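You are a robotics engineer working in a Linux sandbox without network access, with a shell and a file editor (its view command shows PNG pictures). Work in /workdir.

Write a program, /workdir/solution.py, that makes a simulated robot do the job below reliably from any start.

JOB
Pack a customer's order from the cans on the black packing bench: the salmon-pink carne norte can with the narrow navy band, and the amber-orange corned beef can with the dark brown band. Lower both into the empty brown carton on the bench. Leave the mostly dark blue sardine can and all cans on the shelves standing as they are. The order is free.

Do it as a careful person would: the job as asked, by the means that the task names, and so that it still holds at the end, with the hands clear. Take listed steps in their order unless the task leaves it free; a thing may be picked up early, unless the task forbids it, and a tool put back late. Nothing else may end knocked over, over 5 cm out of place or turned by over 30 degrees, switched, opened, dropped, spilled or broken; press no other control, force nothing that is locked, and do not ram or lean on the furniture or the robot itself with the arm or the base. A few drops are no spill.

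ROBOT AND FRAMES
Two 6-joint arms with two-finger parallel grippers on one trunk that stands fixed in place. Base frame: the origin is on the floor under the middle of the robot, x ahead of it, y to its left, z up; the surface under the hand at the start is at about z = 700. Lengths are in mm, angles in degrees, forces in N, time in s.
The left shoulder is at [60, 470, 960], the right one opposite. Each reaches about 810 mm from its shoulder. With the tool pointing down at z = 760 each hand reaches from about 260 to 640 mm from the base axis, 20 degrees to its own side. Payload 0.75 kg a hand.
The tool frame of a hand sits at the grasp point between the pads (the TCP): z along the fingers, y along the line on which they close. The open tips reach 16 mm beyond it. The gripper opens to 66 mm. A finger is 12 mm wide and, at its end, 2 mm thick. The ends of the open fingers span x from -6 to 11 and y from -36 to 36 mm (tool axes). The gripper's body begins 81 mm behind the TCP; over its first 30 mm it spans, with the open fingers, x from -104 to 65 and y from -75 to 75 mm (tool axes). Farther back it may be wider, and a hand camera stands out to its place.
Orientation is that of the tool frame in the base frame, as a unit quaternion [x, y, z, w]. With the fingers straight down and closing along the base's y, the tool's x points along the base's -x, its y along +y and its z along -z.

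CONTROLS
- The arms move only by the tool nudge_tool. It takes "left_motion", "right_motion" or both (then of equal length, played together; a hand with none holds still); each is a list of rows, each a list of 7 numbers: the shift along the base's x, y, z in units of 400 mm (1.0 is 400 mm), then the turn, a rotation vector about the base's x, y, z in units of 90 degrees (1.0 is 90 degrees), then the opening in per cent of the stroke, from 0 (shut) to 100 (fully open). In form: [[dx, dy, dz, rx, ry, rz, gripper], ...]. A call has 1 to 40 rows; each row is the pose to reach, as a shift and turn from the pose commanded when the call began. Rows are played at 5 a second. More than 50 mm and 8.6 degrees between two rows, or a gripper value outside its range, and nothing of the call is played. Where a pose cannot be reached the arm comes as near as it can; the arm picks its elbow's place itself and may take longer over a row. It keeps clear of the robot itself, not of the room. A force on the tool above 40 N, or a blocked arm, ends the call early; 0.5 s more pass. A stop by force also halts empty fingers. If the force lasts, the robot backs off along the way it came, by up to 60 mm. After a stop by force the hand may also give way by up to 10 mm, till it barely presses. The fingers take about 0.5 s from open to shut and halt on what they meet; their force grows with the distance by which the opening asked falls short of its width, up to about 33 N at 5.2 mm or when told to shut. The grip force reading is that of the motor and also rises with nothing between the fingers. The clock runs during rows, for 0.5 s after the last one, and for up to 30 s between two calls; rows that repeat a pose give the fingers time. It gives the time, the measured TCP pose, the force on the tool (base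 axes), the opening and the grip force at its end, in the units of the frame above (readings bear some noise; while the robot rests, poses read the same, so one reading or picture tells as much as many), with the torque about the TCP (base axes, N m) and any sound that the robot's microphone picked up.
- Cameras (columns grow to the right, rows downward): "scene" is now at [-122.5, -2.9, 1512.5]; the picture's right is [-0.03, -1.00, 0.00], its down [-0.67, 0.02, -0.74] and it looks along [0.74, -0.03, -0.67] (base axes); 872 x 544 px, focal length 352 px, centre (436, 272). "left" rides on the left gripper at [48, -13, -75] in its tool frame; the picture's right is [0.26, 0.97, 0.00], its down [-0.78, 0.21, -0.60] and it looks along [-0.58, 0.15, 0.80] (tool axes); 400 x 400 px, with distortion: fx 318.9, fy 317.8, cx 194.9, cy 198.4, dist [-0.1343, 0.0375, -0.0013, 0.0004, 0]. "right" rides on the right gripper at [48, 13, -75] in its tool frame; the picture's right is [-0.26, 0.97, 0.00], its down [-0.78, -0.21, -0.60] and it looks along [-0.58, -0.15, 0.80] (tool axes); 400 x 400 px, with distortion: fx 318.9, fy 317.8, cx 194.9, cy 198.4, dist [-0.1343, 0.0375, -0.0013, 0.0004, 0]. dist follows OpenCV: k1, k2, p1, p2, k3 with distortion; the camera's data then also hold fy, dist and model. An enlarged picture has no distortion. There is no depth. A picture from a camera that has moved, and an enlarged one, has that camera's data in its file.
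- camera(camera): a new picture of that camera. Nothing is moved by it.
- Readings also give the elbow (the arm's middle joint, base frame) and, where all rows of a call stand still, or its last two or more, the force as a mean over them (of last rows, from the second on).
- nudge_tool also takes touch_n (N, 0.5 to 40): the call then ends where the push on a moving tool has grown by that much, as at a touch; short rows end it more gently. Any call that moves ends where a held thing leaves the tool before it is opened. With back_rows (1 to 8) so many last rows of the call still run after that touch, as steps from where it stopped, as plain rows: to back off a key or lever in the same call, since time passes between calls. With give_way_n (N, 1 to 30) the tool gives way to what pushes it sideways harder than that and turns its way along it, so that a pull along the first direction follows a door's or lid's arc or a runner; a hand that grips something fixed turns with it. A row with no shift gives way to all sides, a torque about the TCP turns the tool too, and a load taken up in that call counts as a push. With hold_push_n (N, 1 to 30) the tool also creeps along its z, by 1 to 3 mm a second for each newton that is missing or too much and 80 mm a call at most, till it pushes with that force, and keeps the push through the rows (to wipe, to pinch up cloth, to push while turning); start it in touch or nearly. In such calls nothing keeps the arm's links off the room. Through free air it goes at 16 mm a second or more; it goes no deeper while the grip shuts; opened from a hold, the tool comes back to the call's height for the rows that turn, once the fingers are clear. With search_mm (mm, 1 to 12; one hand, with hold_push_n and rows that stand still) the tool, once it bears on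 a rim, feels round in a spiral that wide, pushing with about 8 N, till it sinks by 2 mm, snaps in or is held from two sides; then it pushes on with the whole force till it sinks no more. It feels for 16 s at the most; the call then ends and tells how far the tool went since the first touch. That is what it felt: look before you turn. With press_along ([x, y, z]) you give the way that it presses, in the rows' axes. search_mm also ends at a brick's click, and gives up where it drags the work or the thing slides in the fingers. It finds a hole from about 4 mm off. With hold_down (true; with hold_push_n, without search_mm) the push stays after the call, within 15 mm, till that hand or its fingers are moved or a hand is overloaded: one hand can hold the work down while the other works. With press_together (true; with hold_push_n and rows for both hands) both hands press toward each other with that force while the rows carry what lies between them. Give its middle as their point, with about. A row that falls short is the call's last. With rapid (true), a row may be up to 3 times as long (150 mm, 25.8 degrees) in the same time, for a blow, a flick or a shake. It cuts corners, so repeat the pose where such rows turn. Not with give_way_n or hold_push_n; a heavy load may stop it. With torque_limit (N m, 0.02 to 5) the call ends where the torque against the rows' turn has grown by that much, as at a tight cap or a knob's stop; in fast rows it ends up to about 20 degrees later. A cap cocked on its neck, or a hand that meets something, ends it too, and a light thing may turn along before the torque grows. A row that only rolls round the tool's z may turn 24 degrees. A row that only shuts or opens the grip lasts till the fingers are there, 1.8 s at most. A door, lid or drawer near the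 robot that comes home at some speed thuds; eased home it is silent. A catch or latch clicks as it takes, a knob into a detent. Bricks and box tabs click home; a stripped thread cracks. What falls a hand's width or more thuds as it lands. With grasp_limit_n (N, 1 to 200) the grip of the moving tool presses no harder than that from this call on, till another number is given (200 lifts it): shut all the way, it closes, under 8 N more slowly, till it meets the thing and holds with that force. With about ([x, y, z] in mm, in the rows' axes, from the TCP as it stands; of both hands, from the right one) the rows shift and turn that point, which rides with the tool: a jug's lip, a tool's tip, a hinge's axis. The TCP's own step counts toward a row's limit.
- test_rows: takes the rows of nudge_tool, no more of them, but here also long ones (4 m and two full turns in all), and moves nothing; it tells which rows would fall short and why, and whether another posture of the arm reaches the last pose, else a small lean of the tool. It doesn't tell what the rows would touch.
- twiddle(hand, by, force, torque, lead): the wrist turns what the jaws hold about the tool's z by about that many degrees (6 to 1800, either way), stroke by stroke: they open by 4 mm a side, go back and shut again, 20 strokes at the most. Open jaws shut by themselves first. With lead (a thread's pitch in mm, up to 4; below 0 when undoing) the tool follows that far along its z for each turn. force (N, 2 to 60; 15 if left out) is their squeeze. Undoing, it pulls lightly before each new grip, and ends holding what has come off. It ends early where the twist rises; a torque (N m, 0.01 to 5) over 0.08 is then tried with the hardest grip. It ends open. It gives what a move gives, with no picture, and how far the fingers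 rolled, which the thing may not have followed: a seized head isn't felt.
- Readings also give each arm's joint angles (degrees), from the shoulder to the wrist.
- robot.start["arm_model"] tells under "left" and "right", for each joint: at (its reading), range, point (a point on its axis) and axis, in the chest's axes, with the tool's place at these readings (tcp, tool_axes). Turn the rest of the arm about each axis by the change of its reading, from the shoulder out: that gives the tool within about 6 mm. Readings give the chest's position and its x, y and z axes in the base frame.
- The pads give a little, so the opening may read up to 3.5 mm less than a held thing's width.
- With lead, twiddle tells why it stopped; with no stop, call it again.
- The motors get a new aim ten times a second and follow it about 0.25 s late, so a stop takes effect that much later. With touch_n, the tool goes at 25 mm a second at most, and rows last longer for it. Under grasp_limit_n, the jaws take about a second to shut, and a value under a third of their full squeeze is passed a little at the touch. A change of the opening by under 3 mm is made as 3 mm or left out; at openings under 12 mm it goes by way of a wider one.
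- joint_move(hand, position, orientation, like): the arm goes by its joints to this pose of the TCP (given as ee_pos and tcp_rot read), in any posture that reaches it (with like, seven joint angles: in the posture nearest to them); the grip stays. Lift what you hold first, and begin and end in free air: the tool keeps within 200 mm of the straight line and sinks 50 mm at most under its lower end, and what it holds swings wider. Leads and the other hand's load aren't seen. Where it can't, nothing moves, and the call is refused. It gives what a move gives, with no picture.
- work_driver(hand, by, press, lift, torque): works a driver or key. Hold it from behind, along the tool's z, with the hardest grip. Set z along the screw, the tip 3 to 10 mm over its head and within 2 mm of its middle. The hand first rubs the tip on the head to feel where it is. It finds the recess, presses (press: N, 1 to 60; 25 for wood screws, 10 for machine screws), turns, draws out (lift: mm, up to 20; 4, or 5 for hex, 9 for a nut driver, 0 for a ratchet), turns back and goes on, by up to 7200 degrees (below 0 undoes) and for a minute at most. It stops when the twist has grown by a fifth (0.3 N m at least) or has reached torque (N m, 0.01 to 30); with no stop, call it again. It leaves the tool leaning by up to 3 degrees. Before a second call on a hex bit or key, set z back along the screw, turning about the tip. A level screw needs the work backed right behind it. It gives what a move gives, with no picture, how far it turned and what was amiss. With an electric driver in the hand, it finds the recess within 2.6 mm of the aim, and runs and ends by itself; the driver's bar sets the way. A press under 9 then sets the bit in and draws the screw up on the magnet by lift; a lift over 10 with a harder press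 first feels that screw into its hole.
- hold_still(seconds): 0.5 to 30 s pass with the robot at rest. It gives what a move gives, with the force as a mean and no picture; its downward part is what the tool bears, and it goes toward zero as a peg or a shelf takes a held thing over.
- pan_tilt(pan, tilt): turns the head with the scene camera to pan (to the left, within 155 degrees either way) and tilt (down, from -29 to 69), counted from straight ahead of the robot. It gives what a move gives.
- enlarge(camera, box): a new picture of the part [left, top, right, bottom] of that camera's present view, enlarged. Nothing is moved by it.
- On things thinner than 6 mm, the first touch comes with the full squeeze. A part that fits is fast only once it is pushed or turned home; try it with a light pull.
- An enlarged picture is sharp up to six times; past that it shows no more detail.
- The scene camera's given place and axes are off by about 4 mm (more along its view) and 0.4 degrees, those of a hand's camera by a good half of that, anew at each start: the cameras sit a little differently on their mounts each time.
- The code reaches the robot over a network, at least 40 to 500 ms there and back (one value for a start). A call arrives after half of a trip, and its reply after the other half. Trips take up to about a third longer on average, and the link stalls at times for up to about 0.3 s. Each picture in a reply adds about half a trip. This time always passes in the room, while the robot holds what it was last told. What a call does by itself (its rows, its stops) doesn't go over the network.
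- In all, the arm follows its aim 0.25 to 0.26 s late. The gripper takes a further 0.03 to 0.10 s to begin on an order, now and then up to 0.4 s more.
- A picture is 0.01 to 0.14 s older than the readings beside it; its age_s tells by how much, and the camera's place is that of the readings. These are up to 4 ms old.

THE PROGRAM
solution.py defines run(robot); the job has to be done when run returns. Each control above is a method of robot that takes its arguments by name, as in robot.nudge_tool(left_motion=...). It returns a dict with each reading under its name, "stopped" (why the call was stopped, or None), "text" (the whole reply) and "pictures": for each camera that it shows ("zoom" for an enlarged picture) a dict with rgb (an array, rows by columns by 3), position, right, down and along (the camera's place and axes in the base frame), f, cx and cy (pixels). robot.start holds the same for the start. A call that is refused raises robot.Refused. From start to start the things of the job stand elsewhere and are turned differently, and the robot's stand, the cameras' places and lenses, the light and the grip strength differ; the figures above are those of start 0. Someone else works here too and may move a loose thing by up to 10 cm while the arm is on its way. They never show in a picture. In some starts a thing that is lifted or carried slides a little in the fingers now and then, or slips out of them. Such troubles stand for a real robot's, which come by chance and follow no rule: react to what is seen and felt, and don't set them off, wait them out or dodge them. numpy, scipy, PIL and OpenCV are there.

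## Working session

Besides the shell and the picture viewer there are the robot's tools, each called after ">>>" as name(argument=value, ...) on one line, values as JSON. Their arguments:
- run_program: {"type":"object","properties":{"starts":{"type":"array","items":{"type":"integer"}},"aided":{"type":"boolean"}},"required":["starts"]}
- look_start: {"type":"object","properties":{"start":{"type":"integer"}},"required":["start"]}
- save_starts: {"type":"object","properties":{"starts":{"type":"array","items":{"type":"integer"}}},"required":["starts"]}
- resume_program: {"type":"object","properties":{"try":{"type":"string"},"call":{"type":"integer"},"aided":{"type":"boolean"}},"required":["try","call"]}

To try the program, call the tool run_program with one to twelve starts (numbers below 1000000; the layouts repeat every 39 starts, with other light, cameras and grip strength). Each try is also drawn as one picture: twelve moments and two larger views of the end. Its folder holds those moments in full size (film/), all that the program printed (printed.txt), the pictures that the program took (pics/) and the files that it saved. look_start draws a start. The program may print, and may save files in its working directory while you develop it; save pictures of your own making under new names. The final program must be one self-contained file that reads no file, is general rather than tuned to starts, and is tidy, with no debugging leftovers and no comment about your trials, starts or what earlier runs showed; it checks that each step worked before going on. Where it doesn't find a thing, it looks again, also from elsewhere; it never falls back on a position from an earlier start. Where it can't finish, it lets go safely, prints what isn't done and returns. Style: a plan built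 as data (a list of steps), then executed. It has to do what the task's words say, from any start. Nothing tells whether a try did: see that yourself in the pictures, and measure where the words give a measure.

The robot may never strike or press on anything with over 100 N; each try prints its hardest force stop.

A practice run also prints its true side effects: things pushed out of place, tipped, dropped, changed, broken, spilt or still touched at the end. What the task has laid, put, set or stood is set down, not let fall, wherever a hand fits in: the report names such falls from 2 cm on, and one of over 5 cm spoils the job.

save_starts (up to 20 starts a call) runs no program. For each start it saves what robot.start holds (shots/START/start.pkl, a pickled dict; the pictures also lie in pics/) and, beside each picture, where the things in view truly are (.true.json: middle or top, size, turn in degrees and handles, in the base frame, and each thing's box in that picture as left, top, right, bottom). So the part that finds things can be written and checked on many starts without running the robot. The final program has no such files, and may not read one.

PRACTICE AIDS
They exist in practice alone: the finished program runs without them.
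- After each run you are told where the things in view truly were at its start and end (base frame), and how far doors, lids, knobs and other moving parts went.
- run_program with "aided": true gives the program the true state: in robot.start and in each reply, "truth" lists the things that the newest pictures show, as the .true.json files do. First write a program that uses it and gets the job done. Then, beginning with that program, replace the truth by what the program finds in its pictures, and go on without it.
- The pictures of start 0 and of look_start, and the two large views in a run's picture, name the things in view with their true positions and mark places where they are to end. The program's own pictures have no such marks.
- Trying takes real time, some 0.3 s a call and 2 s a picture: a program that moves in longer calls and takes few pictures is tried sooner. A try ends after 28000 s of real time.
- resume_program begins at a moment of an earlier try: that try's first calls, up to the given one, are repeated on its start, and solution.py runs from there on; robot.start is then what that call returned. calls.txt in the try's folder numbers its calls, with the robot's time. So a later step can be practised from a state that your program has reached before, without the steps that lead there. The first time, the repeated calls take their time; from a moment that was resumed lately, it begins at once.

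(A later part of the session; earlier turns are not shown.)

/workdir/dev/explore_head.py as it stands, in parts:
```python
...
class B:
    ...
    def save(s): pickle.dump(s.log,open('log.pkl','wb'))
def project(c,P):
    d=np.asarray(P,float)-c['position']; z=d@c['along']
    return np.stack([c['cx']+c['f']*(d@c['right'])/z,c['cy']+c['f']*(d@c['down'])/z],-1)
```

>>> run_program(starts=[1,2,3,5,6,9,11,12,13,15,18,19], aided=true)

```text
start 1: the program ran to its end; ended at 40 s after 20 calls; force stops 0; side effects: none; picture: runs/005_start1/film.png
truly, at the start (base frame, mm): carne norte can middle [618.0, 235.0, 744.0], turned -118.0 degrees; can carton top [486.0, 24.0, 704.0], turned -90.0 degrees; corned beef can middle [580.0, -245.0, 744.0], turned -80.0 degrees; can carton front flap middle [367.0, 16.0, 833.0], turned to 252.0 degrees (shut 0.0, open 130.0); can carton left flap middle [461.0, 212.0, 833.0], turned to 245.0 degrees (shut 0.0, open 130.0); can carton right flap middle [490.0, -167.0, 838.0], turned to 232.0 degrees (shut 0.0, open 130.0); can carton back flap middle [574.0, 44.0, 835.0], turned to 245.0 degrees (shut 0.0, open 130.0); can carton middle [464.0, 10.0, 786.0], turned -90.0 degrees
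truly, at the end (base frame, mm): carne norte can middle [618.0, 235.0, 744.0], turned -118.0 degrees; corned beef can middle [668.0, -241.0, 744.0], turned -87.0 degrees
truly, parts that move: can carton front flap turns from 0 (shut) to 130 (open) degrees: 252 at the start, 252 to 252 on the way, 252 at the end; can carton left flap turns from 0 (shut) to 130 (open) degrees: 245 at the start, 245 to 245 on the way, 245 at the end; can carton right flap turns from 0 (shut) to 130 (open) degrees: 232 at the start, 232 to 232 on the way, 232 at the end; can carton back flap turns from 0 (shut) to 130 (open) degrees: 245 at the start, 245 to 245 on the way, 245 at the end; snack carton front flap turns from 0 (shut) to 130 (open) degrees: 250 at the start, 250 to 250 on the way, 250 at the end; snack carton right flap turns from 0 (shut) to 130 (open) degrees: 184 at the start, 184 to 184 on the way, 184 at the end
[132, 192, 716, 400] 1.49 times; it has an f, cx and cy of its own

start 2: the program ran to its end; ended at 38 s after 20 calls; force stops 0; side effects: none; picture: runs/005_start2/film.png
truly, at the start (base frame, mm): carne norte can middle [525.0, 224.0, 744.0], turned -93.0 degrees; can carton top [436.0, -26.0, 704.0], turned -90.0 degrees; corned beef can middle [637.0, -336.0, 744.0], turned -92.0 degrees; can carton front flap middle [317.0, -34.0, 833.0], turned to 252.0 degrees (shut 0.0, open 130.0); can carton right flap middle [440.0, -217.0, 838.0], turned to 232.0 degrees (shut 0.0, open 130.0); can carton left flap middle [411.0, 162.0, 833.0], turned to 245.0 degrees (shut 0.0, open 130.0); can carton back flap middle [524.0, -6.0, 835.0], turned to 245.0 degrees (shut 0.0, open 130.0); can carton middle [414.0, -40.0, 786.0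], turned -90.0 degrees
truly, at the end (base frame, mm): carne norte can middle [525.0, 224.0, 744.0], turned -93.0 degrees; corned beef can middle [637.0, -336.0, 744.0], turned -92.0 degrees
truly, parts that move: can carton front flap turns from 0 (shut) to 130 (open) degrees: 252 at the start, 252 to 252 on the way, 252 at the end; can carton right flap turns from 0 (shut) to 130 (open) degrees: 232 at the start, 232 to 232 on the way, 232 at the end; can carton left flap turns from 0 (shut) to 130 (open) degrees: 245 at the start, 245 to 245 on the way, 245 at the end; can carton back flap turns from 0 (shut) to 130 (open) degrees: 245 at the start, 245 to 245 on the way, 245 at the end; snack carton front flap turns from 0 (shut) to 130 (open) degrees: 250 at the start, 250 to 250 on the way, 250 at the end; snack carton right flap turns from 0 (shut) to 130 (open) degrees: 184 at the start, 184 to 184 on the way, 184 at the end
[190, 206, 663, 374] 1.84 times; it has an f, cx and cy of its own

start 3: the program ran to its end; ended at 34 s after 20 calls; force stops 0; side effects: none; picture: runs/005_start3/film.png
truly, at the start (base frame, mm): carne norte can middle [633.0, 283.0, 744.0], turned 124.0 degrees; can carton top [486.0, -76.0, 704.0], turned -90.0 degrees; corned beef can middle [648.0, -320.0, 744.0], turned 38.0 degrees; can carton right flap middle [490.0, -267.0, 838.0], turned to 232.0 degrees (shut 0.0, open 130.0); can carton front flap middle [367.0, -84.0, 833.0], turned to 252.0 degrees (shut 0.0, open 130.0); can carton back flap middle [574.0, -56.0, 835.0], turned to 245.0 degrees (shut 0.0, open 130.0); can carton middle [464.0, -90.0, 786.0], turned -90.0 degrees; can carton left flap middle [461.0, 112.0, 833.0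], turned to 245.0 degrees (shut 0.0, open 130.0)
truly, at the end (base frame, mm): carne norte can middle [633.0, 283.0, 744.0], turned 124.0 degrees; corned beef can middle [648.0, -320.0, 744.0], turned 38.0 degrees
truly, parts that move: can carton right flap turns from 0 (shut) to 130 (open) degrees: 232 at the start, 232 to 232 on the way, 232 at the end; can carton front flap turns from 0 (shut) to 130 (open) degrees: 252 at the start, 252 to 252 on the way, 252 at the end; can carton back flap turns from 0 (shut) to 130 (open) degrees: 245 at the start, 245 to 245 on the way, 245 at the end; can carton left flap turns from 0 (shut) to 130 (open) degrees: 245 at the start, 245 to 245 on the way, 245 at the end; snack carton front flap turns from 0 (shut) to 130 (open) degrees: 250 at the start, 250 to 250 on the way, 250 at the end; snack carton left flap turns from 0 (shut) to 130 (open) degrees: 250 at the start, 250 to 250 on the way, 250 at the end; snack carton right flap turns from 0 (shut) to 130 (open) degrees: 184 at the start, 184 to 184 on the way, 184 at the end
[137, 192, 714, 397] 1.51 times; it has an f, cx and cy of its own

start 5: the program ran to its end; ended at 35 s after 20 calls; force stops 0; side effects: none; picture: runs/005_start5/film.png
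truly, at the start (base frame, mm): carne norte can middle [616.0, 224.0, 744.0], turned 14.0 degrees; can carton top [436.0, -27.0, 704.0], turned -90.0 degrees; corned beef can middle [652.0, -340.0, 744.0], turned -179.0 degrees; can carton front flap middle [317.0, -35.0, 833.0], turned to 252.0 degrees (shut 0.0, open 130.0); can carton right flap middle [440.0, -218.0, 838.0], turned to 232.0 degrees (shut 0.0, open 130.0); can carton back flap middle [524.0, -6.0, 835.0], turned to 245.0 degrees (shut 0.0, open 130.0); can carton middle [414.0, -40.0, 786.0], turned -90.0 degrees; can carton left flap middle [411.0, 162.0, 833.0], turned to 245.0 degrees (shut 0.0, open 130.0); marker pen middle [580.0, 650.0, 709.0], turned -65.0 degrees
truly, at the end (base frame, mm): carne norte can middle [616.0, 224.0, 744.0], turned 14.0 degrees; corned beef can middle [709.0, -328.0, 744.0], turned 178.0 degrees
truly, parts that move: can carton front flap turns from 0 (shut) to 130 (open) degrees: 252 at the start, 252 to 252 on the way, 252 at the end; can carton right flap turns from 0 (shut) to 130 (open) degrees: 232 at the start, 232 to 232 on the way, 232 at the end; can carton back flap turns from 0 (shut) to 130 (open) degrees: 245 at the start, 245 to 245 on the way, 245 at the end; can carton left flap turns from 0 (shut) to 130 (open) degrees: 245 at the start, 245 to 245 on the way, 245 at the end; snack carton front flap turns from 0 (shut) to 130 (open) degrees: 250 at the start, 250 to 250 on the way, 250 at the end; snack carton right flap turns from 0 (shut) to 130 (open) degrees: 184 at the start, 184 to 184 on the way, 184 at the end
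[160, 199, 690, 388] 1.65 times; it has an f, cx and cy of its own

start 6: the program ran to its end; ended at 29 s after 20 calls; force stops 0; side effects: none; picture: runs/005_start6/film.png
truly, at the start (base frame, mm): carne norte can middle [538.0, 215.0, 744.0], turned 168.0 degrees; can carton top [386.0, -26.0, 704.0], turned -90.0 degrees; corned beef can middle [534.0, -288.0, 744.0], turned -87.0 degrees; can carton left flap middle [361.0, 162.0, 833.0], turned to 245.0 degrees (shut 0.0, open 130.0); can carton front flap middle [267.0, -34.0, 833.0], turned to 252.0 degrees (shut 0.0, open 130.0); can carton back flap middle [474.0, -6.0, 835.0], turned to 245.0 degrees (shut 0.0, open 130.0); can carton right flap middle [390.0, -217.0, 838.0], turned to 232.0 degrees (shut 0.0, open 130.0); can carton middle [364.0, -40.0, 786.0], turned -90.0 degrees; corn chip bag middle [698.0, 195.0, 887.0], turned 101.0 degrees; snack carton front flap middle [616.0, 293.0, 792.0], turned to 250.0 degrees (shut 0.0, open 130.0); cheese puff bag middle [681.0, 288.0, 877.0], turned -97.0 degrees; corn chip bag middle [696.0, 205.0, 846.0], turned 90.0 degrees
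truly, at the end (base frame, mm): carne norte can middle [538.0, 215.0, 744.0], turned 168.0 degrees; corned beef can middle [534.0, -288.0, 744.0], turned -87.0 degrees
truly, parts that move: can carton left flap turns from 0 (shut) to 130 (open) degrees: 245 at the start, 245 to 245 on the way, 245 at the end; can carton front flap turns from 0 (shut) to 130 (open) degrees: 252 at the start, 252 to 252 on the way, 252 at the end; can carton back flap turns from 0 (shut) to 130 (open) degrees: 245 at the start, 245 to 245 on the way, 245 at the end; can carton right flap turns from 0 (shut) to 130 (open) degrees: 232 at the start, 232 to 232 on the way, 232 at the end; snack carton front flap turns from 0 (shut) to 130 (open) degrees: 250 at the start, 250 to 250 on the way, 250 at the end; snack carton right flap turns from 0 (shut) to 130 (open) degrees: 184 at the start, 184 to 184 on the way, 184 at the end
[152, 196, 698, 390] 1.60 times; it has an f, cx and cy of its own

start 9: the program ran to its end; ended at 40 s after 20 calls; force stops 0; side effects: none; picture: runs/005_start9/film.png
truly, at the start (base frame, mm): carne norte can middle [521.0, 307.0, 744.0], turned 85.0 degrees; can carton top [437.0, 23.0, 704.0], turned -90.0 degrees; corned beef can middle [592.0, -305.0, 744.0], turned -114.0 degrees; can carton front flap middle [317.0, 15.0, 833.0], turned to 252.0 degrees (shut 0.0, open 130.0); can carton left flap middle [411.0, 212.0, 833.0], turned to 245.0 degrees (shut 0.0, open 130.0); can carton back flap middle [524.0, 44.0, 835.0], turned to 245.0 degrees (shut 0.0, open 130.0); can carton right flap middle [440.0, -168.0, 838.0], turned to 232.0 degrees (shut 0.0, open 130.0); can carton middle [414.0, 10.0, 786.0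], turned -90.0 degrees
truly, at the end (base frame, mm): carne norte can middle [521.0, 307.0, 744.0], turned 85.0 degrees; corned beef can middle [592.0, -305.0, 744.0], turned -114.0 degrees
truly, parts that move: can carton front flap turns from 0 (shut) to 130 (open) degrees: 252 at the start, 252 to 252 on the way, 252 at the end; can carton left flap turns from 0 (shut) to 130 (open) degrees: 245 at the start, 245 to 245 on the way, 245 at the end; can carton back flap turns from 0 (shut) to 130 (open) degrees: 245 at the start, 245 to 245 on the way, 245 at the end; can carton right flap turns from 0 (shut) to 130 (open) degrees: 232 at the start, 232 to 232 on the way, 232 at the end; snack carton front flap turns from 0 (shut) to 130 (open) degrees: 250 at the start, 250 to 250 on the way, 250 at the end
[115, 187, 732, 406] 1.41 times; it has an f, cx and cy of its own

start 11: the program ran to its end; ended at 29 s after 20 calls; force stops 0; side effects: none; picture: runs/005_start11/film.png
truly, at the start (base frame, mm): carne norte can middle [547.0, 136.0, 744.0], turned 49.0 degrees; can carton top [386.0, -77.0, 704.0], turned -90.0 degrees; corned beef can middle [477.0, -420.0, 744.0], turned 24.0 degrees; can carton left flap middle [361.0, 112.0, 833.0], turned to 245.0 degrees (shut 0.0, open 130.0); can carton front flap middle [267.0, -85.0, 833.0], turned to 252.0 degrees (shut 0.0, open 130.0); can carton right flap middle [390.0, -268.0, 838.0], turned to 232.0 degrees (shut 0.0, open 130.0); can carton back flap middle [474.0, -56.0, 835.0], turned to 245.0 degrees (shut 0.0, open 130.0); can carton middle [364.0, -90.0, 786.0], turned -90.0 degrees
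truly, at the end (base frame, mm): carne norte can middle [519.0, 203.0, 744.0], turned 69.0 degrees; corned beef can middle [477.0, -420.0, 744.0], turned 24.0 degrees; can carton right flap middle [390.0, -268.0, 838.0], turned to 232.0 degrees (shut 0.0, open 130.0)
truly, parts that move: can carton left flap turns from 0 (shut) to 130 (open) degrees: 245 at the start, 245 to 245 on the way, 245 at the end; can carton front flap turns from 0 (shut) to 130 (open) degrees: 252 at the start, 252 to 252 on the way, 252 at the end; can carton right flap turns from 0 (shut) to 130 (open) degrees: 232 at the start, 232 to 232 on the way, 232 at the end; can carton back flap turns from 0 (shut) to 130 (open) degrees: 245 at the start, 245 to 245 on the way, 245 at the end; snack carton front flap turns from 0 (shut) to 130 (open) degrees: 250 at the start, 250 to 250 on the way, 250 at the end; snack carton right flap turns from 0 (shut) to 130 (open) degrees: 184 at the start, 184 to 184 on the way, 184 at the end
[127, 190, 722, 401] 1.47 times; it has an f, cx and cy of its own

start 12: the program ran to its end; ended at 33 s after 20 calls; force stops 0; side effects: none; picture: runs/005_start12/film.png
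truly, at the start (base frame, mm): carne norte can middle [588.0, 324.0, 744.0], turned 118.0 degrees; can carton top [486.0, -26.0, 704.0], turned -90.0 degrees; corned beef can middle [566.0, -278.0, 744.0], turned 180.0 degrees; can carton left flap middle [461.0, 162.0, 833.0], turned to 245.0 degrees (shut 0.0, open 130.0); can carton front flap middle [367.0, -34.0, 833.0], turned to 252.0 degrees (shut 0.0, open 130.0); can carton right flap middle [490.0, -217.0, 838.0], turned to 232.0 degrees (shut 0.0, open 130.0); can carton back flap middle [574.0, -6.0, 835.0], turned to 245.0 degrees (shut 0.0, open 130.0); can carton middle [464.0, -40.0, 786.0], turned -90.0 degrees
truly, at the end (base frame, mm): carne norte can middle [588.0, 324.0, 744.0], turned 118.0 degrees; corned beef can middle [566.0, -278.0, 744.0], turned 180.0 degrees
truly, parts that move: can carton left flap turns from 0 (shut) to 130 (open) degrees: 245 at the start, 245 to 245 on the way, 245 at the end; can carton front flap turns from 0 (shut) to 130 (open) degrees: 252 at the start, 252 to 252 on the way, 252 at the end; can carton right flap turns from 0 (shut) to 130 (open) degrees: 232 at the start, 232 to 232 on the way, 232 at the end; can carton back flap turns from 0 (shut) to 130 (open) degrees: 245 at the start, 245 to 245 on the way, 245 at the end; snack carton front flap turns from 0 (shut) to 130 (open) degrees: 250 at the start, 250 to 250 on the way, 250 at the end; snack carton left flap turns from 0 (shut) to 130 (open) degrees: 250 at the start, 250 to 250 on the way, 250 at the end
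[187, 205, 666, 375] 1.82 times; it has an f, cx and cy of its own

start 13: the program ran to its end; ended at 35 s after 20 calls; force stops 0; side effects: none; picture: runs/005_start13/film.png
truly, at the start (base frame, mm): carne norte can middle [581.0, 206.0, 744.0], turned 163.0 degrees; can carton top [436.0, -26.0, 704.0], turned -90.0 degrees; corned beef can middle [549.0, -282.0, 744.0], turned 176.0 degrees; can carton front flap middle [317.0, -34.0, 833.0], turned to 252.0 degrees (shut 0.0, open 130.0); can carton right flap middle [440.0, -217.0, 838.0], turned to 232.0 degrees (shut 0.0, open 130.0); can carton left flap middle [411.0, 162.0, 833.0], turned to 245.0 degrees (shut 0.0, open 130.0); can carton back flap middle [524.0, -6.0, 835.0], turned to 245.0 degrees (shut 0.0, open 130.0); can carton middle [414.0, -40.0, 786.0], turned -90.0 degrees
truly, at the end (base frame, mm): carne norte can middle [581.0, 206.0, 744.0], turned 163.0 degrees; corned beef can middle [549.0, -282.0, 744.0], turned 176.0 degrees
truly, parts that move: can carton front flap turns from 0 (shut) to 130 (open) degrees: 252 at the start, 252 to 252 on the way, 252 at the end; can carton right flap turns from 0 (shut) to 130 (open) degrees: 232 at the start, 232 to 232 on the way, 232 at the end; can carton left flap turns from 0 (shut) to 130 (open) degrees: 245 at the start, 245 to 245 on the way, 245 at the end; can carton back flap turns from 0 (shut) to 130 (open) degrees: 245 at the start, 245 to 245 on the way, 245 at the end; snack carton front flap turns from 0 (shut) to 130 (open) degrees: 250 at the start, 250 to 250 on the way, 250 at the end; snack carton right flap turns from 0 (shut) to 130 (open) degrees: 184 at the start, 184 to 184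 on the way, 184 at the end
[177, 203, 675, 379] 1.75 times; it has an f, cx and cy of its own

start 15: the program ran to its end; ended at 36 s after 20 calls; force stops 0; side effects: none; picture: runs/005_start15/film.png
truly, at the start (base frame, mm): carne norte can middle [656.0, 187.0, 744.0], turned -142.0 degrees; can carton top [486.0, -77.0, 704.0], turned -90.0 degrees; corned beef can middle [649.0, -352.0, 744.0], turned 4.0 degrees; can carton right flap middle [490.0, -268.0, 838.0], turned to 232.0 degrees (shut 0.0, open 130.0); can carton front flap middle [367.0, -85.0, 833.0], turned to 252.0 degrees (shut 0.0, open 130.0); can carton back flap middle [574.0, -56.0, 835.0], turned to 245.0 degrees (shut 0.0, open 130.0); can carton middle [464.0, -90.0, 786.0], turned -90.0 degrees; can carton left flap middle [461.0, 112.0, 833.0], turned to 245.0 degrees (shut 0.0, open 130.0); marker pen middle [630.0, 600.0, 709.0], turned -65.0 degrees
truly, at the end (base frame, mm): carne norte can middle [656.0, 187.0, 744.0], turned -142.0 degrees; corned beef can middle [649.0, -352.0, 744.0], turned 4.0 degrees
truly, parts that move: can carton right flap turns from 0 (shut) to 130 (open) degrees: 232 at the start, 232 to 232 on the way, 232 at the end; can carton front flap turns from 0 (shut) to 130 (open) degrees: 252 at the start, 252 to 252 on the way, 252 at the end; can carton back flap turns from 0 (shut) to 130 (open) degrees: 245 at the start, 245 to 245 on the way, 245 at the end; can carton left flap turns from 0 (shut) to 130 (open) degrees: 245 at the start, 245 to 245 on the way, 245 at the end; snack carton front flap turns from 0 (shut) to 130 (open) degrees: 250 at the start, 250 to 250 on the way, 250 at the end; snack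 carton right flap turns from 0 (shut) to 130 (open) degrees: 184 at the start, 184 to 184 on the way, 184 at the end
[193, 207, 661, 374] 1.86 times; it has an f, cx and cy of its own

start 18: the program ran to its end; ended at 34 s after 20 calls; force stops 0; side effects: none; picture: runs/005_start18/film.png
truly, at the start (base frame, mm): carne norte can middle [464.0, 353.0, 744.0], turned 19.0 degrees; can carton top [387.0, 23.0, 704.0], turned -90.0 degrees; corned beef can middle [621.0, -255.0, 744.0], turned -160.0 degrees; can carton front flap middle [267.0, 15.0, 833.0], turned to 252.0 degrees (shut 0.0, open 130.0); can carton right flap middle [390.0, -168.0, 838.0], turned to 232.0 degrees (shut 0.0, open 130.0); can carton left flap middle [361.0, 212.0, 833.0], turned to 245.0 degrees (shut 0.0, open 130.0); can carton back flap middle [474.0, 44.0, 835.0], turned to 245.0 degrees (shut 0.0, open 130.0); can carton middle [364.0, 10.0, 786.0], turned -90.0 degrees
truly, at the end (base frame, mm): carne norte can middle [464.0, 353.0, 744.0], turned 19.0 degrees; corned beef can middle [621.0, -255.0, 744.0], turned -160.0 degrees; tomato sardine can middle [500.0, 480.0, 744.0], turned -90.0 degrees
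truly, parts that move: can carton front flap turns from 0 (shut) to 130 (open) degrees: 252 at the start, 252 to 252 on the way, 252 at the end; can carton right flap turns from 0 (shut) to 130 (open) degrees: 232 at the start, 232 to 232 on the way, 232 at the end; can carton left flap turns from 0 (shut) to 130 (open) degrees: 245 at the start, 245 to 245 on the way, 245 at the end; can carton back flap turns from 0 (shut) to 130 (open) degrees: 245 at the start, 245 to 245 on the way, 245 at the end; snack carton front flap turns from 0 (shut) to 130 (open) degrees: 250 at the start, 250 to 250 on the way, 250 at the end; snack carton right flap turns from 0 (shut) to 130 (open) degrees: 184 at the start, 184 to 184 on the way, 184 at the end
[155, 196, 697, 389] 1.61 times; it has an f, cx and cy of its own

start 19: the program ran to its end; ended at 30 s after 20 calls; force stops 0; side effects: none; picture: runs/005_start19/film.png
truly, at the start (base frame, mm): carne norte can middle [610.0, 305.0, 744.0], turned -56.0 degrees; can carton top [436.0, -26.0, 704.0], turned -90.0 degrees; corned beef can middle [602.0, -369.0, 744.0], turned 179.0 degrees; can carton right flap middle [440.0, -217.0, 838.0], turned to 232.0 degrees (shut 0.0, open 130.0); can carton front flap middle [317.0, -34.0, 833.0], turned to 252.0 degrees (shut 0.0, open 130.0); can carton back flap middle [524.0, -6.0, 835.0], turned to 245.0 degrees (shut 0.0, open 130.0); can carton middle [414.0, -40.0, 786.0], turned -90.0 degrees; marker pen middle [580.0, 650.0, 709.0], turned -65.0 degrees; can carton left flap middle [411.0, 162.0, 833.0], turned to 245.0 degrees (shut 0.0, open 130.0)
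truly, at the end (base frame, mm): carne norte can middle [610.0, 305.0, 744.0], turned -56.0 degrees; corned beef can middle [602.0, -369.0, 744.0], turned 179.0 degrees
truly, parts that move: can carton right flap turns from 0 (shut) to 130 (open) degrees: 232 at the start, 232 to 232 on the way, 232 at the end; can carton front flap turns from 0 (shut) to 130 (open) degrees: 252 at the start, 252 to 252 on the way, 252 at the end; can carton back flap turns from 0 (shut) to 130 (open) degrees: 245 at the start, 245 to 245 on the way, 245 at the end; can carton left flap turns from 0 (shut) to 130 (open) degrees: 245 at the start, 245 to 245 on the way, 245 at the end; snack carton front flap turns from 0 (shut) to 130 (open) degrees: 250 at the start, 250 to 250 on the way, 250 at the end; snack carton left flap turns from 0 (shut) to 130 (open) degrees: 250 at the start, 250 to 250 on the way, 250 at the end
[149, 196, 701, 392] 1.58 times; it has an f, cx and cy of its own
```

```bash
cd /workdir; python3 - <<'E'
import pickle,glob,numpy as np
from PIL import Image
S=[1,2,3,5,6,9,11,12,13,15,18,19]
A=Image.new('RGB',(600*3,215*4)); H=Image.new('RGB',(220*8,220*6))
for i,s in enumerate(S):
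    L=pickle.load(open(f'runs/005_start{s}/log.pkl','rb'))
    a=[r for t,r in L if t=='area'][0]['pictures']['zoom']
    if i==0: print(a['rgb'].shape,a['f'],a['cx'],a['cy'])
    A.paste(Image.fromarray(a['rgb']).resize((600,int(600*a['rgb'].shape[0]/872)),Image.LANCZOS),(600*(i%3),215*(i//3)))
    hs=[list(r['pictures'].values())[0] for t,r in L if t.startswith('hand')]
    for k,p in enumerate(hs): H.paste(Image.fromarray(p['rgb']).resize((220,220),Image.LANCZOS),(220*(k+4*(i%2)),220*(i//2)))
    if s in(1,5,11): print(s,[(t[:9],r['clock'] if 'clock' in r else None,[x['centre'] for x in r['truth'] if x['name'] in(('corned beef can',) if s!=11 else ('carne norte can',))]) for t,r in L])
A.save('pics/a.png');H.save('pics/b.png')
E
```

```text
(544, 872, 3) 626.6 453.9 236.2
1 [('move', 4.4, [[580.0, -245.0, 744.0]]), ('scene', None, [[580.0, -245.0, 744.0]]), ('area', None, [[580.0, -245.0, 744.0]]), ('zoom carn', None, [[580.0, -245.0, 744.0]]), ('move', 12.0, [[580.0, -245.0, 744.0]]), ('move', 13.9, [[580.0, -245.0, 744.0]]), ('hand carn', None, [[580.0, -245.0, 744.0]]), ('move', 16.4, [[580.0, -245.0, 744.0]]), ('hand carn', None, [[580.0, -245.0, 744.0]]), ('move', 19.5, [[580.0, -245.0, 744.0]]), ('move', 23.8, [[580.0, -245.0, 744.0]]), ('zoom corn', None, [[580.0, -245.0, 744.0]]), ('move', 28.4, [[580.0, -245.0, 744.0]]), ('move', 30.2, [[580.0, -245.0, 744.0]]), ('hand corn', None, [[580.0, -245.0, 744.0]]), ('move', 32.6, [[640.0, -242.0, 744.0]]), ('hand corn', None, [[668.0, -241.0, 744.0]]), ('move', 35.6, [[668.0, -241.0, 744.0]]), ('move', 39.8, [[668.0, -241.0, 744.0]])]
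5 [('move', 4.3, [[652.0, -340.0, 744.0]]), ('scene', None, [[652.0, -340.0, 744.0]]), ('area', None, [[652.0, -340.0, 744.0]]), ('zoom carn', None, [[652.0, -340.0, 744.0]]), ('move', 10.8, [[652.0, -340.0, 744.0]]), ('move', 12.6, [[652.0, -340.0, 744.0]]), ('hand carn', None, [[652.0, -340.0, 744.0]]), ('move', 14.5, [[652.0, -340.0, 744.0]]), ('hand carn', None, [[652.0, -340.0, 744.0]]), ('move', 16.9, [[652.0, -340.0, 744.0]]), ('move', 21.0, [[652.0, -340.0, 744.0]]), ('zoom corn', None, [[652.0, -340.0, 744.0]]), ('move', 24.9, [[652.0, -340.0, 744.0]]), ('move', 26.5, [[652.0, -340.0, 744.0]]), ('hand corn', None, [[652.0, -340.0, 744.0]]), ('move', 28.4, [[709.0, -328.0, 744.0]]), ('hand corn', None, [[709.0, -328.0, 744.0]]), ('move', 30.9, [[709.0, -328.0, 744.0]]), ('move', 34.7, [[709.0, -328.0, 744.0]])]
11 [('move', 4.6, [[547.0, 136.0, 744.0]]), ('scene', None, [[547.0, 136.0, 744.0]]), ('area', None, [[547.0, 136.0, 744.0]]), ('zoom carn', None, [[547.0, 136.0, 744.0]]), ('move', 10.3, [[547.0, 136.0, 744.0]]), ('move', 11.7, [[547.0, 136.0, 744.0]]), ('hand carn', None, [[547.0, 136.0, 744.0]]), ('move', 13.2, [[522.0, 197.0, 744.0]]), ('hand carn', None, [[519.0, 203.0, 744.0]]), ('move', 15.1, [[519.0, 203.0, 744.0]]), ('move', 19.3, [[519.0, 203.0, 744.0]]), ('zoom corn', None, [[519.0, 203.0, 744.0]]), ('move', 21.8, [[519.0, 203.0, 744.0]]), ('move', 23.4, [[519.0, 203.0, 744.0]]), ('hand corn', None, [[519.0, 203.0, 744.0]]), ('move', 24.9, [[519.0, 203.0, 744.0]]), ('hand corn', None, [[519.0, 203.0, 744.0]]), ('move', 26.8, [[519.0, 203.0, 744.0]]), ('move', 29.4, [[519.0, 203.0, 744.0]])]
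```

View /workdir/pics/a.png

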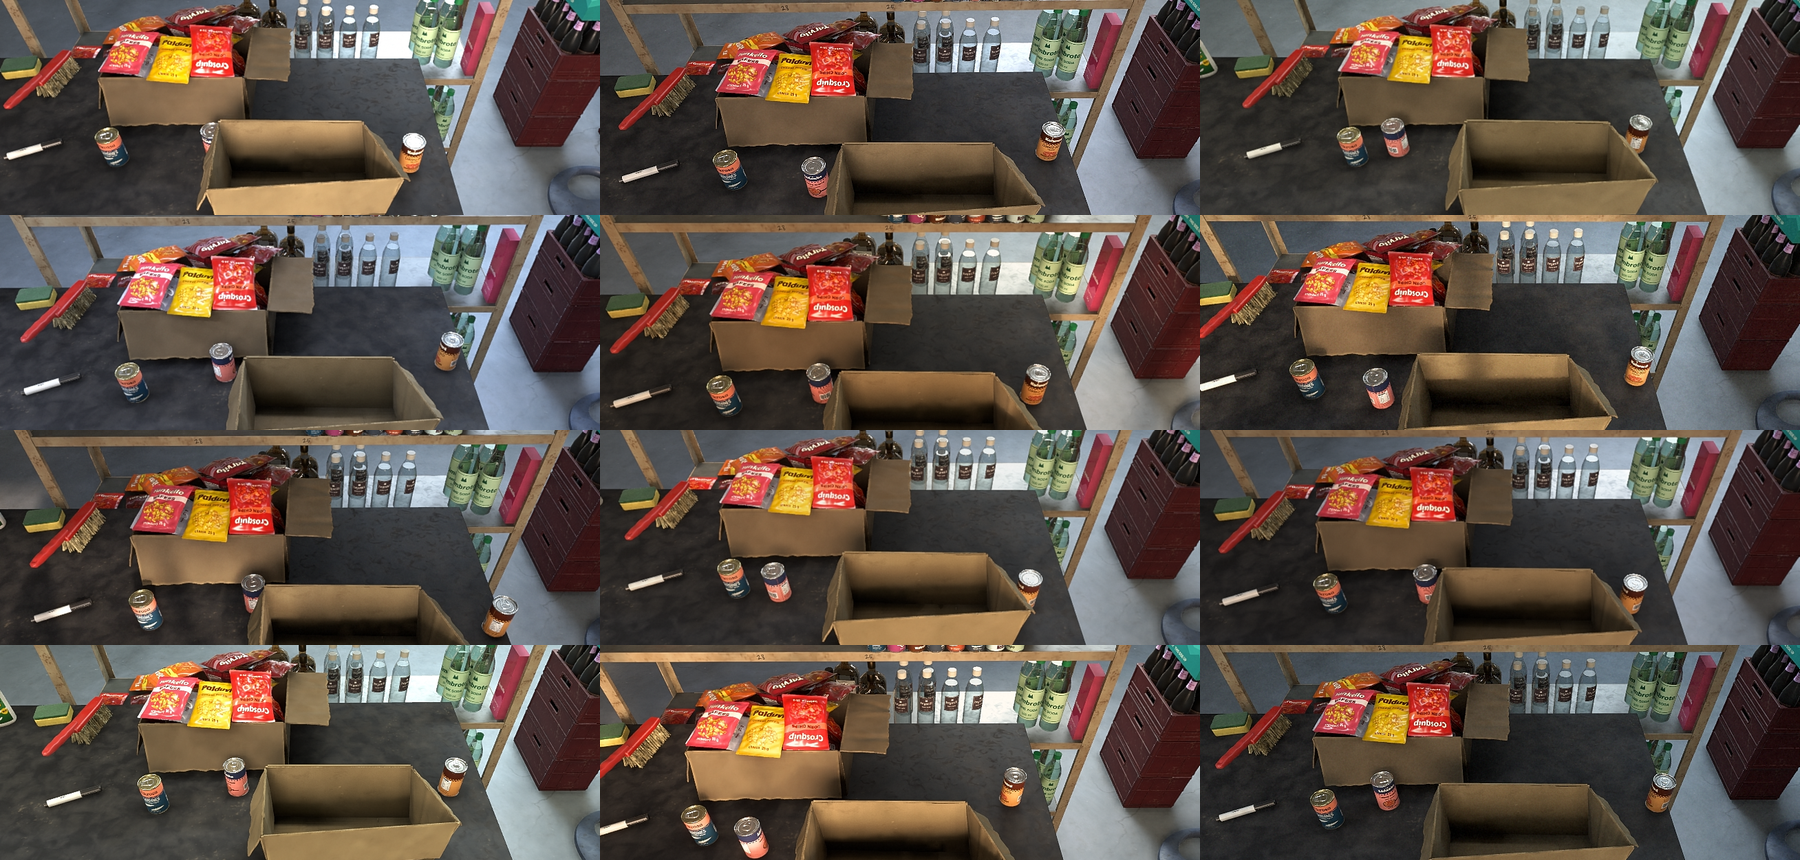

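View /workdir/pics/b.png

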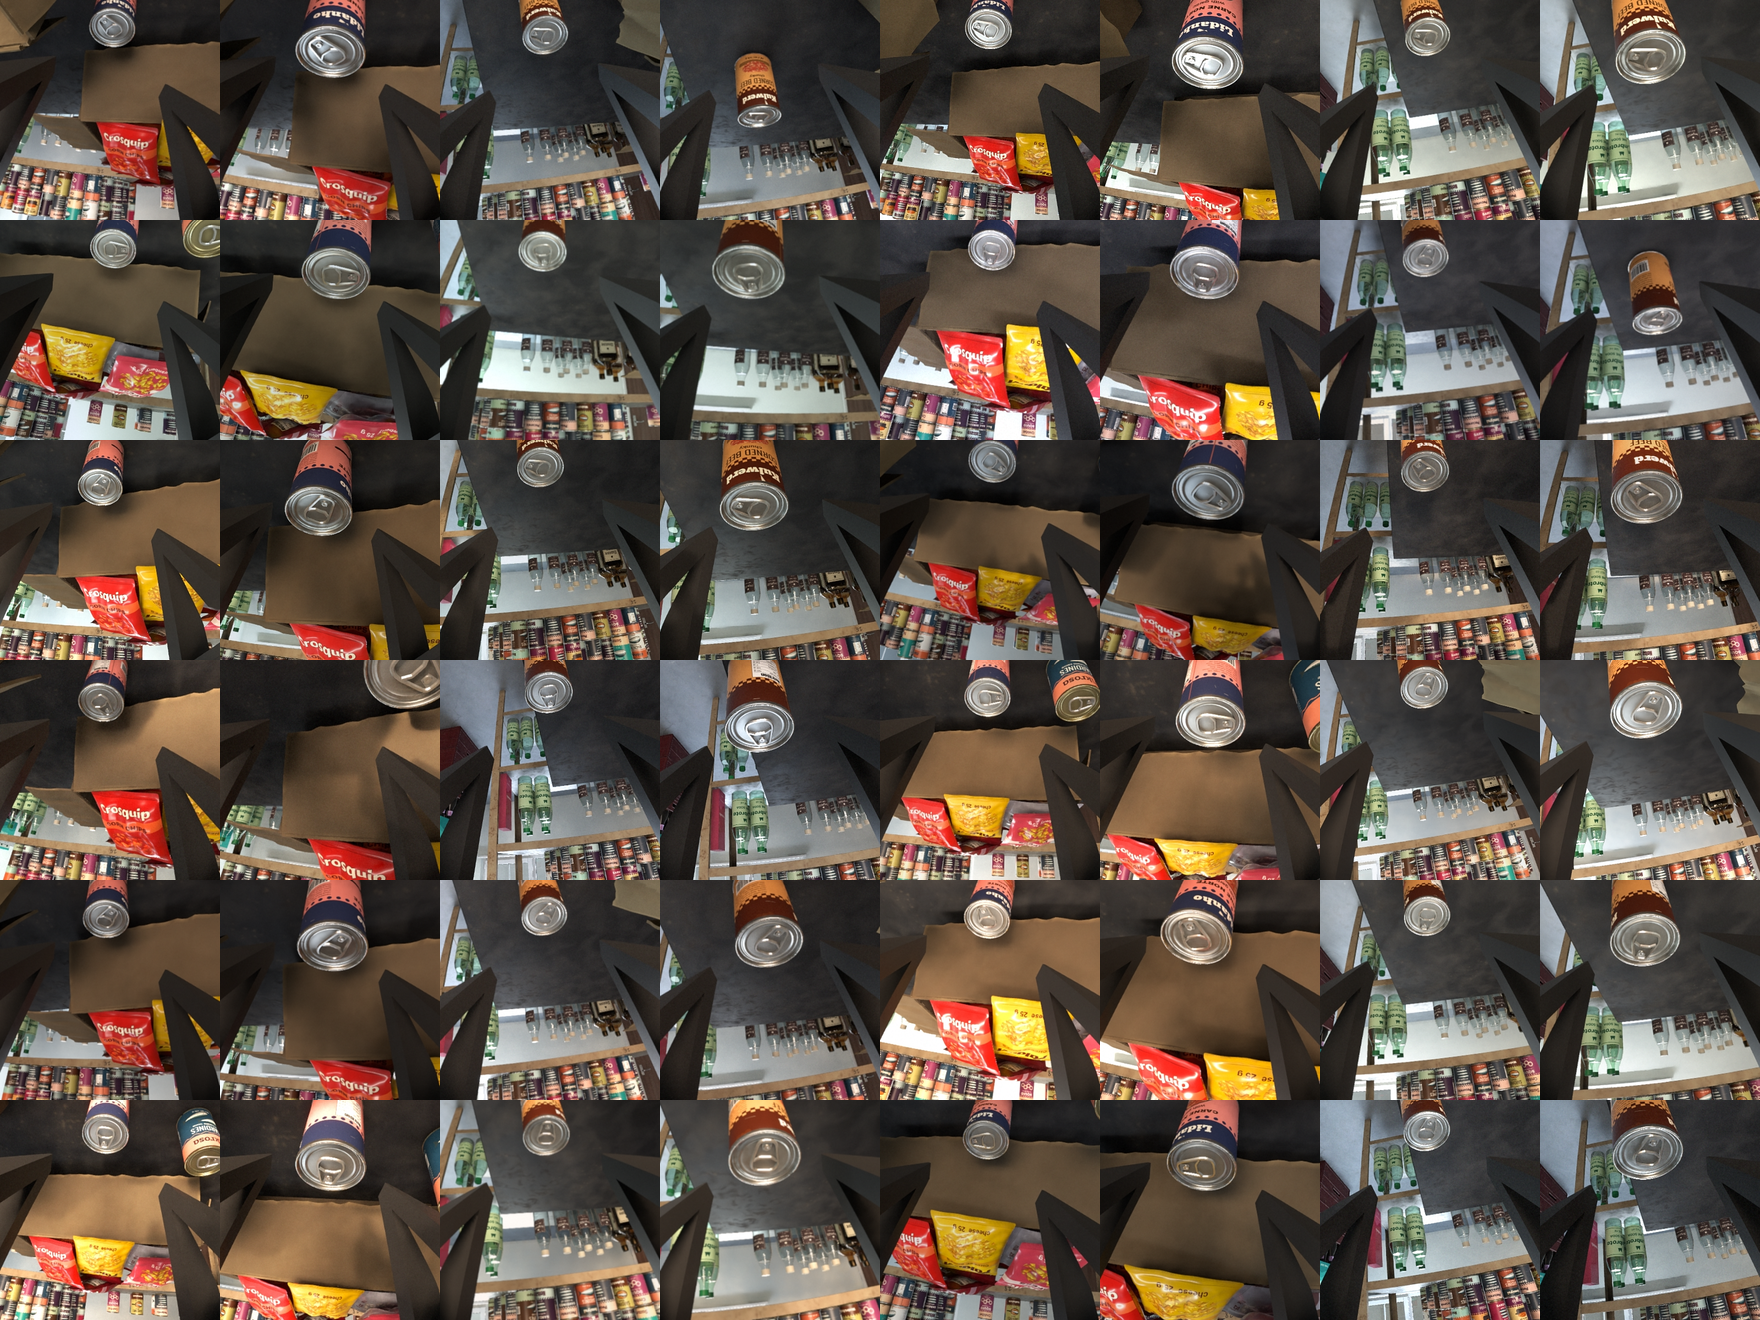

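```bash
cd /workdir; cat > dev/data.py <<'E'
import pickle,numpy as np
np.set_printoptions(suppress=True,linewidth=200,precision=2)
S=[1,2,3,5,6,9,11,12,13,15,18,19]
def load(s): return pickle.load(open(f'/workdir/runs/005_start{s}/log.pkl','rb'))
def truth(r): return {t['name']+('_top' if 'top' in t else ''):t for t in r['truth']}
def pic(r): return list(r['pictures'].values())[0]
E
cat > dev/col.py <<'E'
import sys; sys.path.insert(0,'dev')
from data import *; from explore_head import project
import cv2
from PIL import Image
rows=[]
def samp(p,P):
    q=project(p,P).astype(np.float32); return cv2.remap(p['rgb'],q[...,0],q[...,1],cv2.INTER_LINEAR)
def lc(c): c=np.asarray(c,float)+4; return np.array([np.log(c[0]/c[1]),np.log(c[2]/c[1]),np.log(c.max())])
for s in S:
    L=load(s); a=[r for t,r in L if t=='area'][0]; T=truth(a); p=pic(a); o=np.array(T['can carton_top']['top'])
    def med(P): return np.median(samp(p,P).reshape(-1,3),0)
    def grid(x,y,z): return np.stack(np.broadcast_arrays(np.linspace(*x,20)[:,None],np.linspace(*y,20)[None],z),-1)
    bench=med(grid((250,650),(250,600),700.)); flap=med(grid((o[0]-125,o[0]-120),(o[1]-120,o[1]+120),830.)); back=med(grid((o[0]+66,o[0]+66),(o[1]-120,o[1]+120),850.))
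    out=[lc(bench),lc(flap)-lc(bench)*[1,1,0],lc(back)-lc(bench)*[1,1,0]]; row=[]
    for n in ['carne norte can','corned beef can','tomato sardine can']:
        c=np.array(T[n]['centre']) if n in T else o+[114,456,40]
        a0=np.arctan2(*(p['position']-c)[1::-1]); A=a0+np.linspace(-1,1,30); Z=np.linspace(792,696,48)
        P=np.stack(np.broadcast_arrays(c[0]+26.5*np.cos(A)[None],c[1]+26.5*np.sin(A)[None],Z[:,None]),-1)
        im=samp(p,P); row.append(im)
        out+=[lc(np.median(im[22:42,8:22].reshape(-1,3),0))-lc(bench)*[1,1,0],lc(np.median(im[7:12,8:22].reshape(-1,3),0))-lc(bench)*[1,1,0]]
    print(s,*out); rows.append(np.vstack(row))
Image.fromarray(np.hstack(rows)).resize((30*12*4,48*3*4),Image.NEAREST).save('pics/a.png')
E
python3 dev/col.py
```

```text
1 [0.04 0.   3.99] [ 0.16 -0.37  5.37] [ 0.19 -0.36  5.25] [ 0.1  -0.28  4.51] [ 0.12 -0.29  4.64] [ 0.54 -0.52  5.42] [ 0.35 -0.3   5.14] [-0.43  0.15  4.16] [ 0.57 -0.25  5.44]
2 [0.07 0.   3.81] [ 0.15 -0.34  5.04] [ 0.16 -0.34  4.96] [ 0.52 -0.13  5.27] [ 0.04 -0.05  4.59] [ 0.42 -0.58  5.14] [ 0.71 -0.53  4.34] [-0.52  0.23  4.13] [ 0.25 -0.32  5.03]
3 [ 0.03 -0.05  4.09] [ 0.13 -0.32  4.96] [ 0.15 -0.33  4.81] [ 0.5  -0.11  5.14] [ 0.45 -0.02  5.03] [ 0.1  -0.24  5.05] [ 0.78 -0.58  4.22] [-0.3   0.15  4.03] [ 0.5  -0.06  5.02]
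5 [-0.05  0.1   4.26] [ 0.18 -0.36  4.8 ] [ 0.2  -0.38  4.7 ] [ 0.59 -0.14  5.18] [-0.06  0.24  4.34] [ 0.42 -0.63  5.14] [ 0.7  -0.27  4.22] [-0.03  0.    4.38] [ 0.48 -0.36  5.11]
6 [ 0.08 -0.05  3.71] [ 0.23 -0.42  5.13] [ 0.24 -0.45  5.01] [ 0.51 -0.2   5.11] [0.03 0.3  3.95] [ 0.53 -0.65  5.14] [ 0.15 -0.24  5.24] [-0.13  0.09  4.01] [ 0.61 -0.41  5.31]
9 [ 0.   -0.03  3.66] [ 0.23 -0.39  5.28] [ 0.24 -0.4   5.18] [ 0.41 -0.15  5.39] [0.08 0.38 4.24] [ 0.54 -0.53  5.41] [ 0.13 -0.11  5.18] [-0.43  0.14  4.2 ] [ 0.55 -0.34  5.45]
11 [ 0.09 -0.04  3.74] [ 0.12 -0.33  5.12] [ 0.13 -0.33  4.98] [ 0.1  -0.28  4.48] [0.05 0.37 3.95] [ 0.34 -0.49  5.  ] [ 0.74 -0.75  4.45] [-0.34  0.18  4.67] [ 0.13 -0.14  5.48]
12 [ 0.06 -0.02  3.89] [ 0.19 -0.42  5.21] [ 0.2  -0.42  5.09] [ 0.51 -0.19  5.37] [0.11 0.25 4.28] [ 0.07 -0.26  4.86] [ 0.78 -0.4   4.58] [-0.33  0.11  4.11] [ 0.44 -0.3   5.39]
13 [0.04 0.   3.6 ] [ 0.21 -0.39  5.01] [ 0.22 -0.4   4.88] [ 0.32 -0.2   4.82] [0.03 0.34 4.01] [ 0.43 -0.53  5.12] [ 0.85 -0.53  4.26] [-0.23  0.13  4.03] [ 0.65 -0.35  5.21]
15 [ 0.01 -0.06  4.26] [ 0.18 -0.35  5.11] [ 0.19 -0.37  4.94] [ 0.57 -0.14  5.32] [0.16 0.32 4.15] [ 0.39 -0.59  5.17] [ 0.54 -0.73  4.85] [-0.45  0.19  4.17] [ 0.53 -0.3   5.4 ]
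18 [ 0.16 -0.06  3.71] [ 0.11 -0.38  5.42] [ 0.11 -0.4   5.3 ] [ 0.41 -0.16  5.55] [-0.01  0.28  4.62] [ 0.27 -0.59  5.53] [ 0.72 -0.54  4.81] [-0.53  0.13  4.43] [ 0.13 -0.19  5.55]
19 [0.   0.02 3.74] [ 0.21 -0.42  4.87] [ 0.22 -0.43  4.73] [ 0.67 -0.32  4.98] [ 0.11 -0.15  4.42] [ 0.43 -0.64  4.99] [ 0.8  -0.52  4.09] [-0.52  0.13  3.89] [ 0.63 -0.38  5.22]
```

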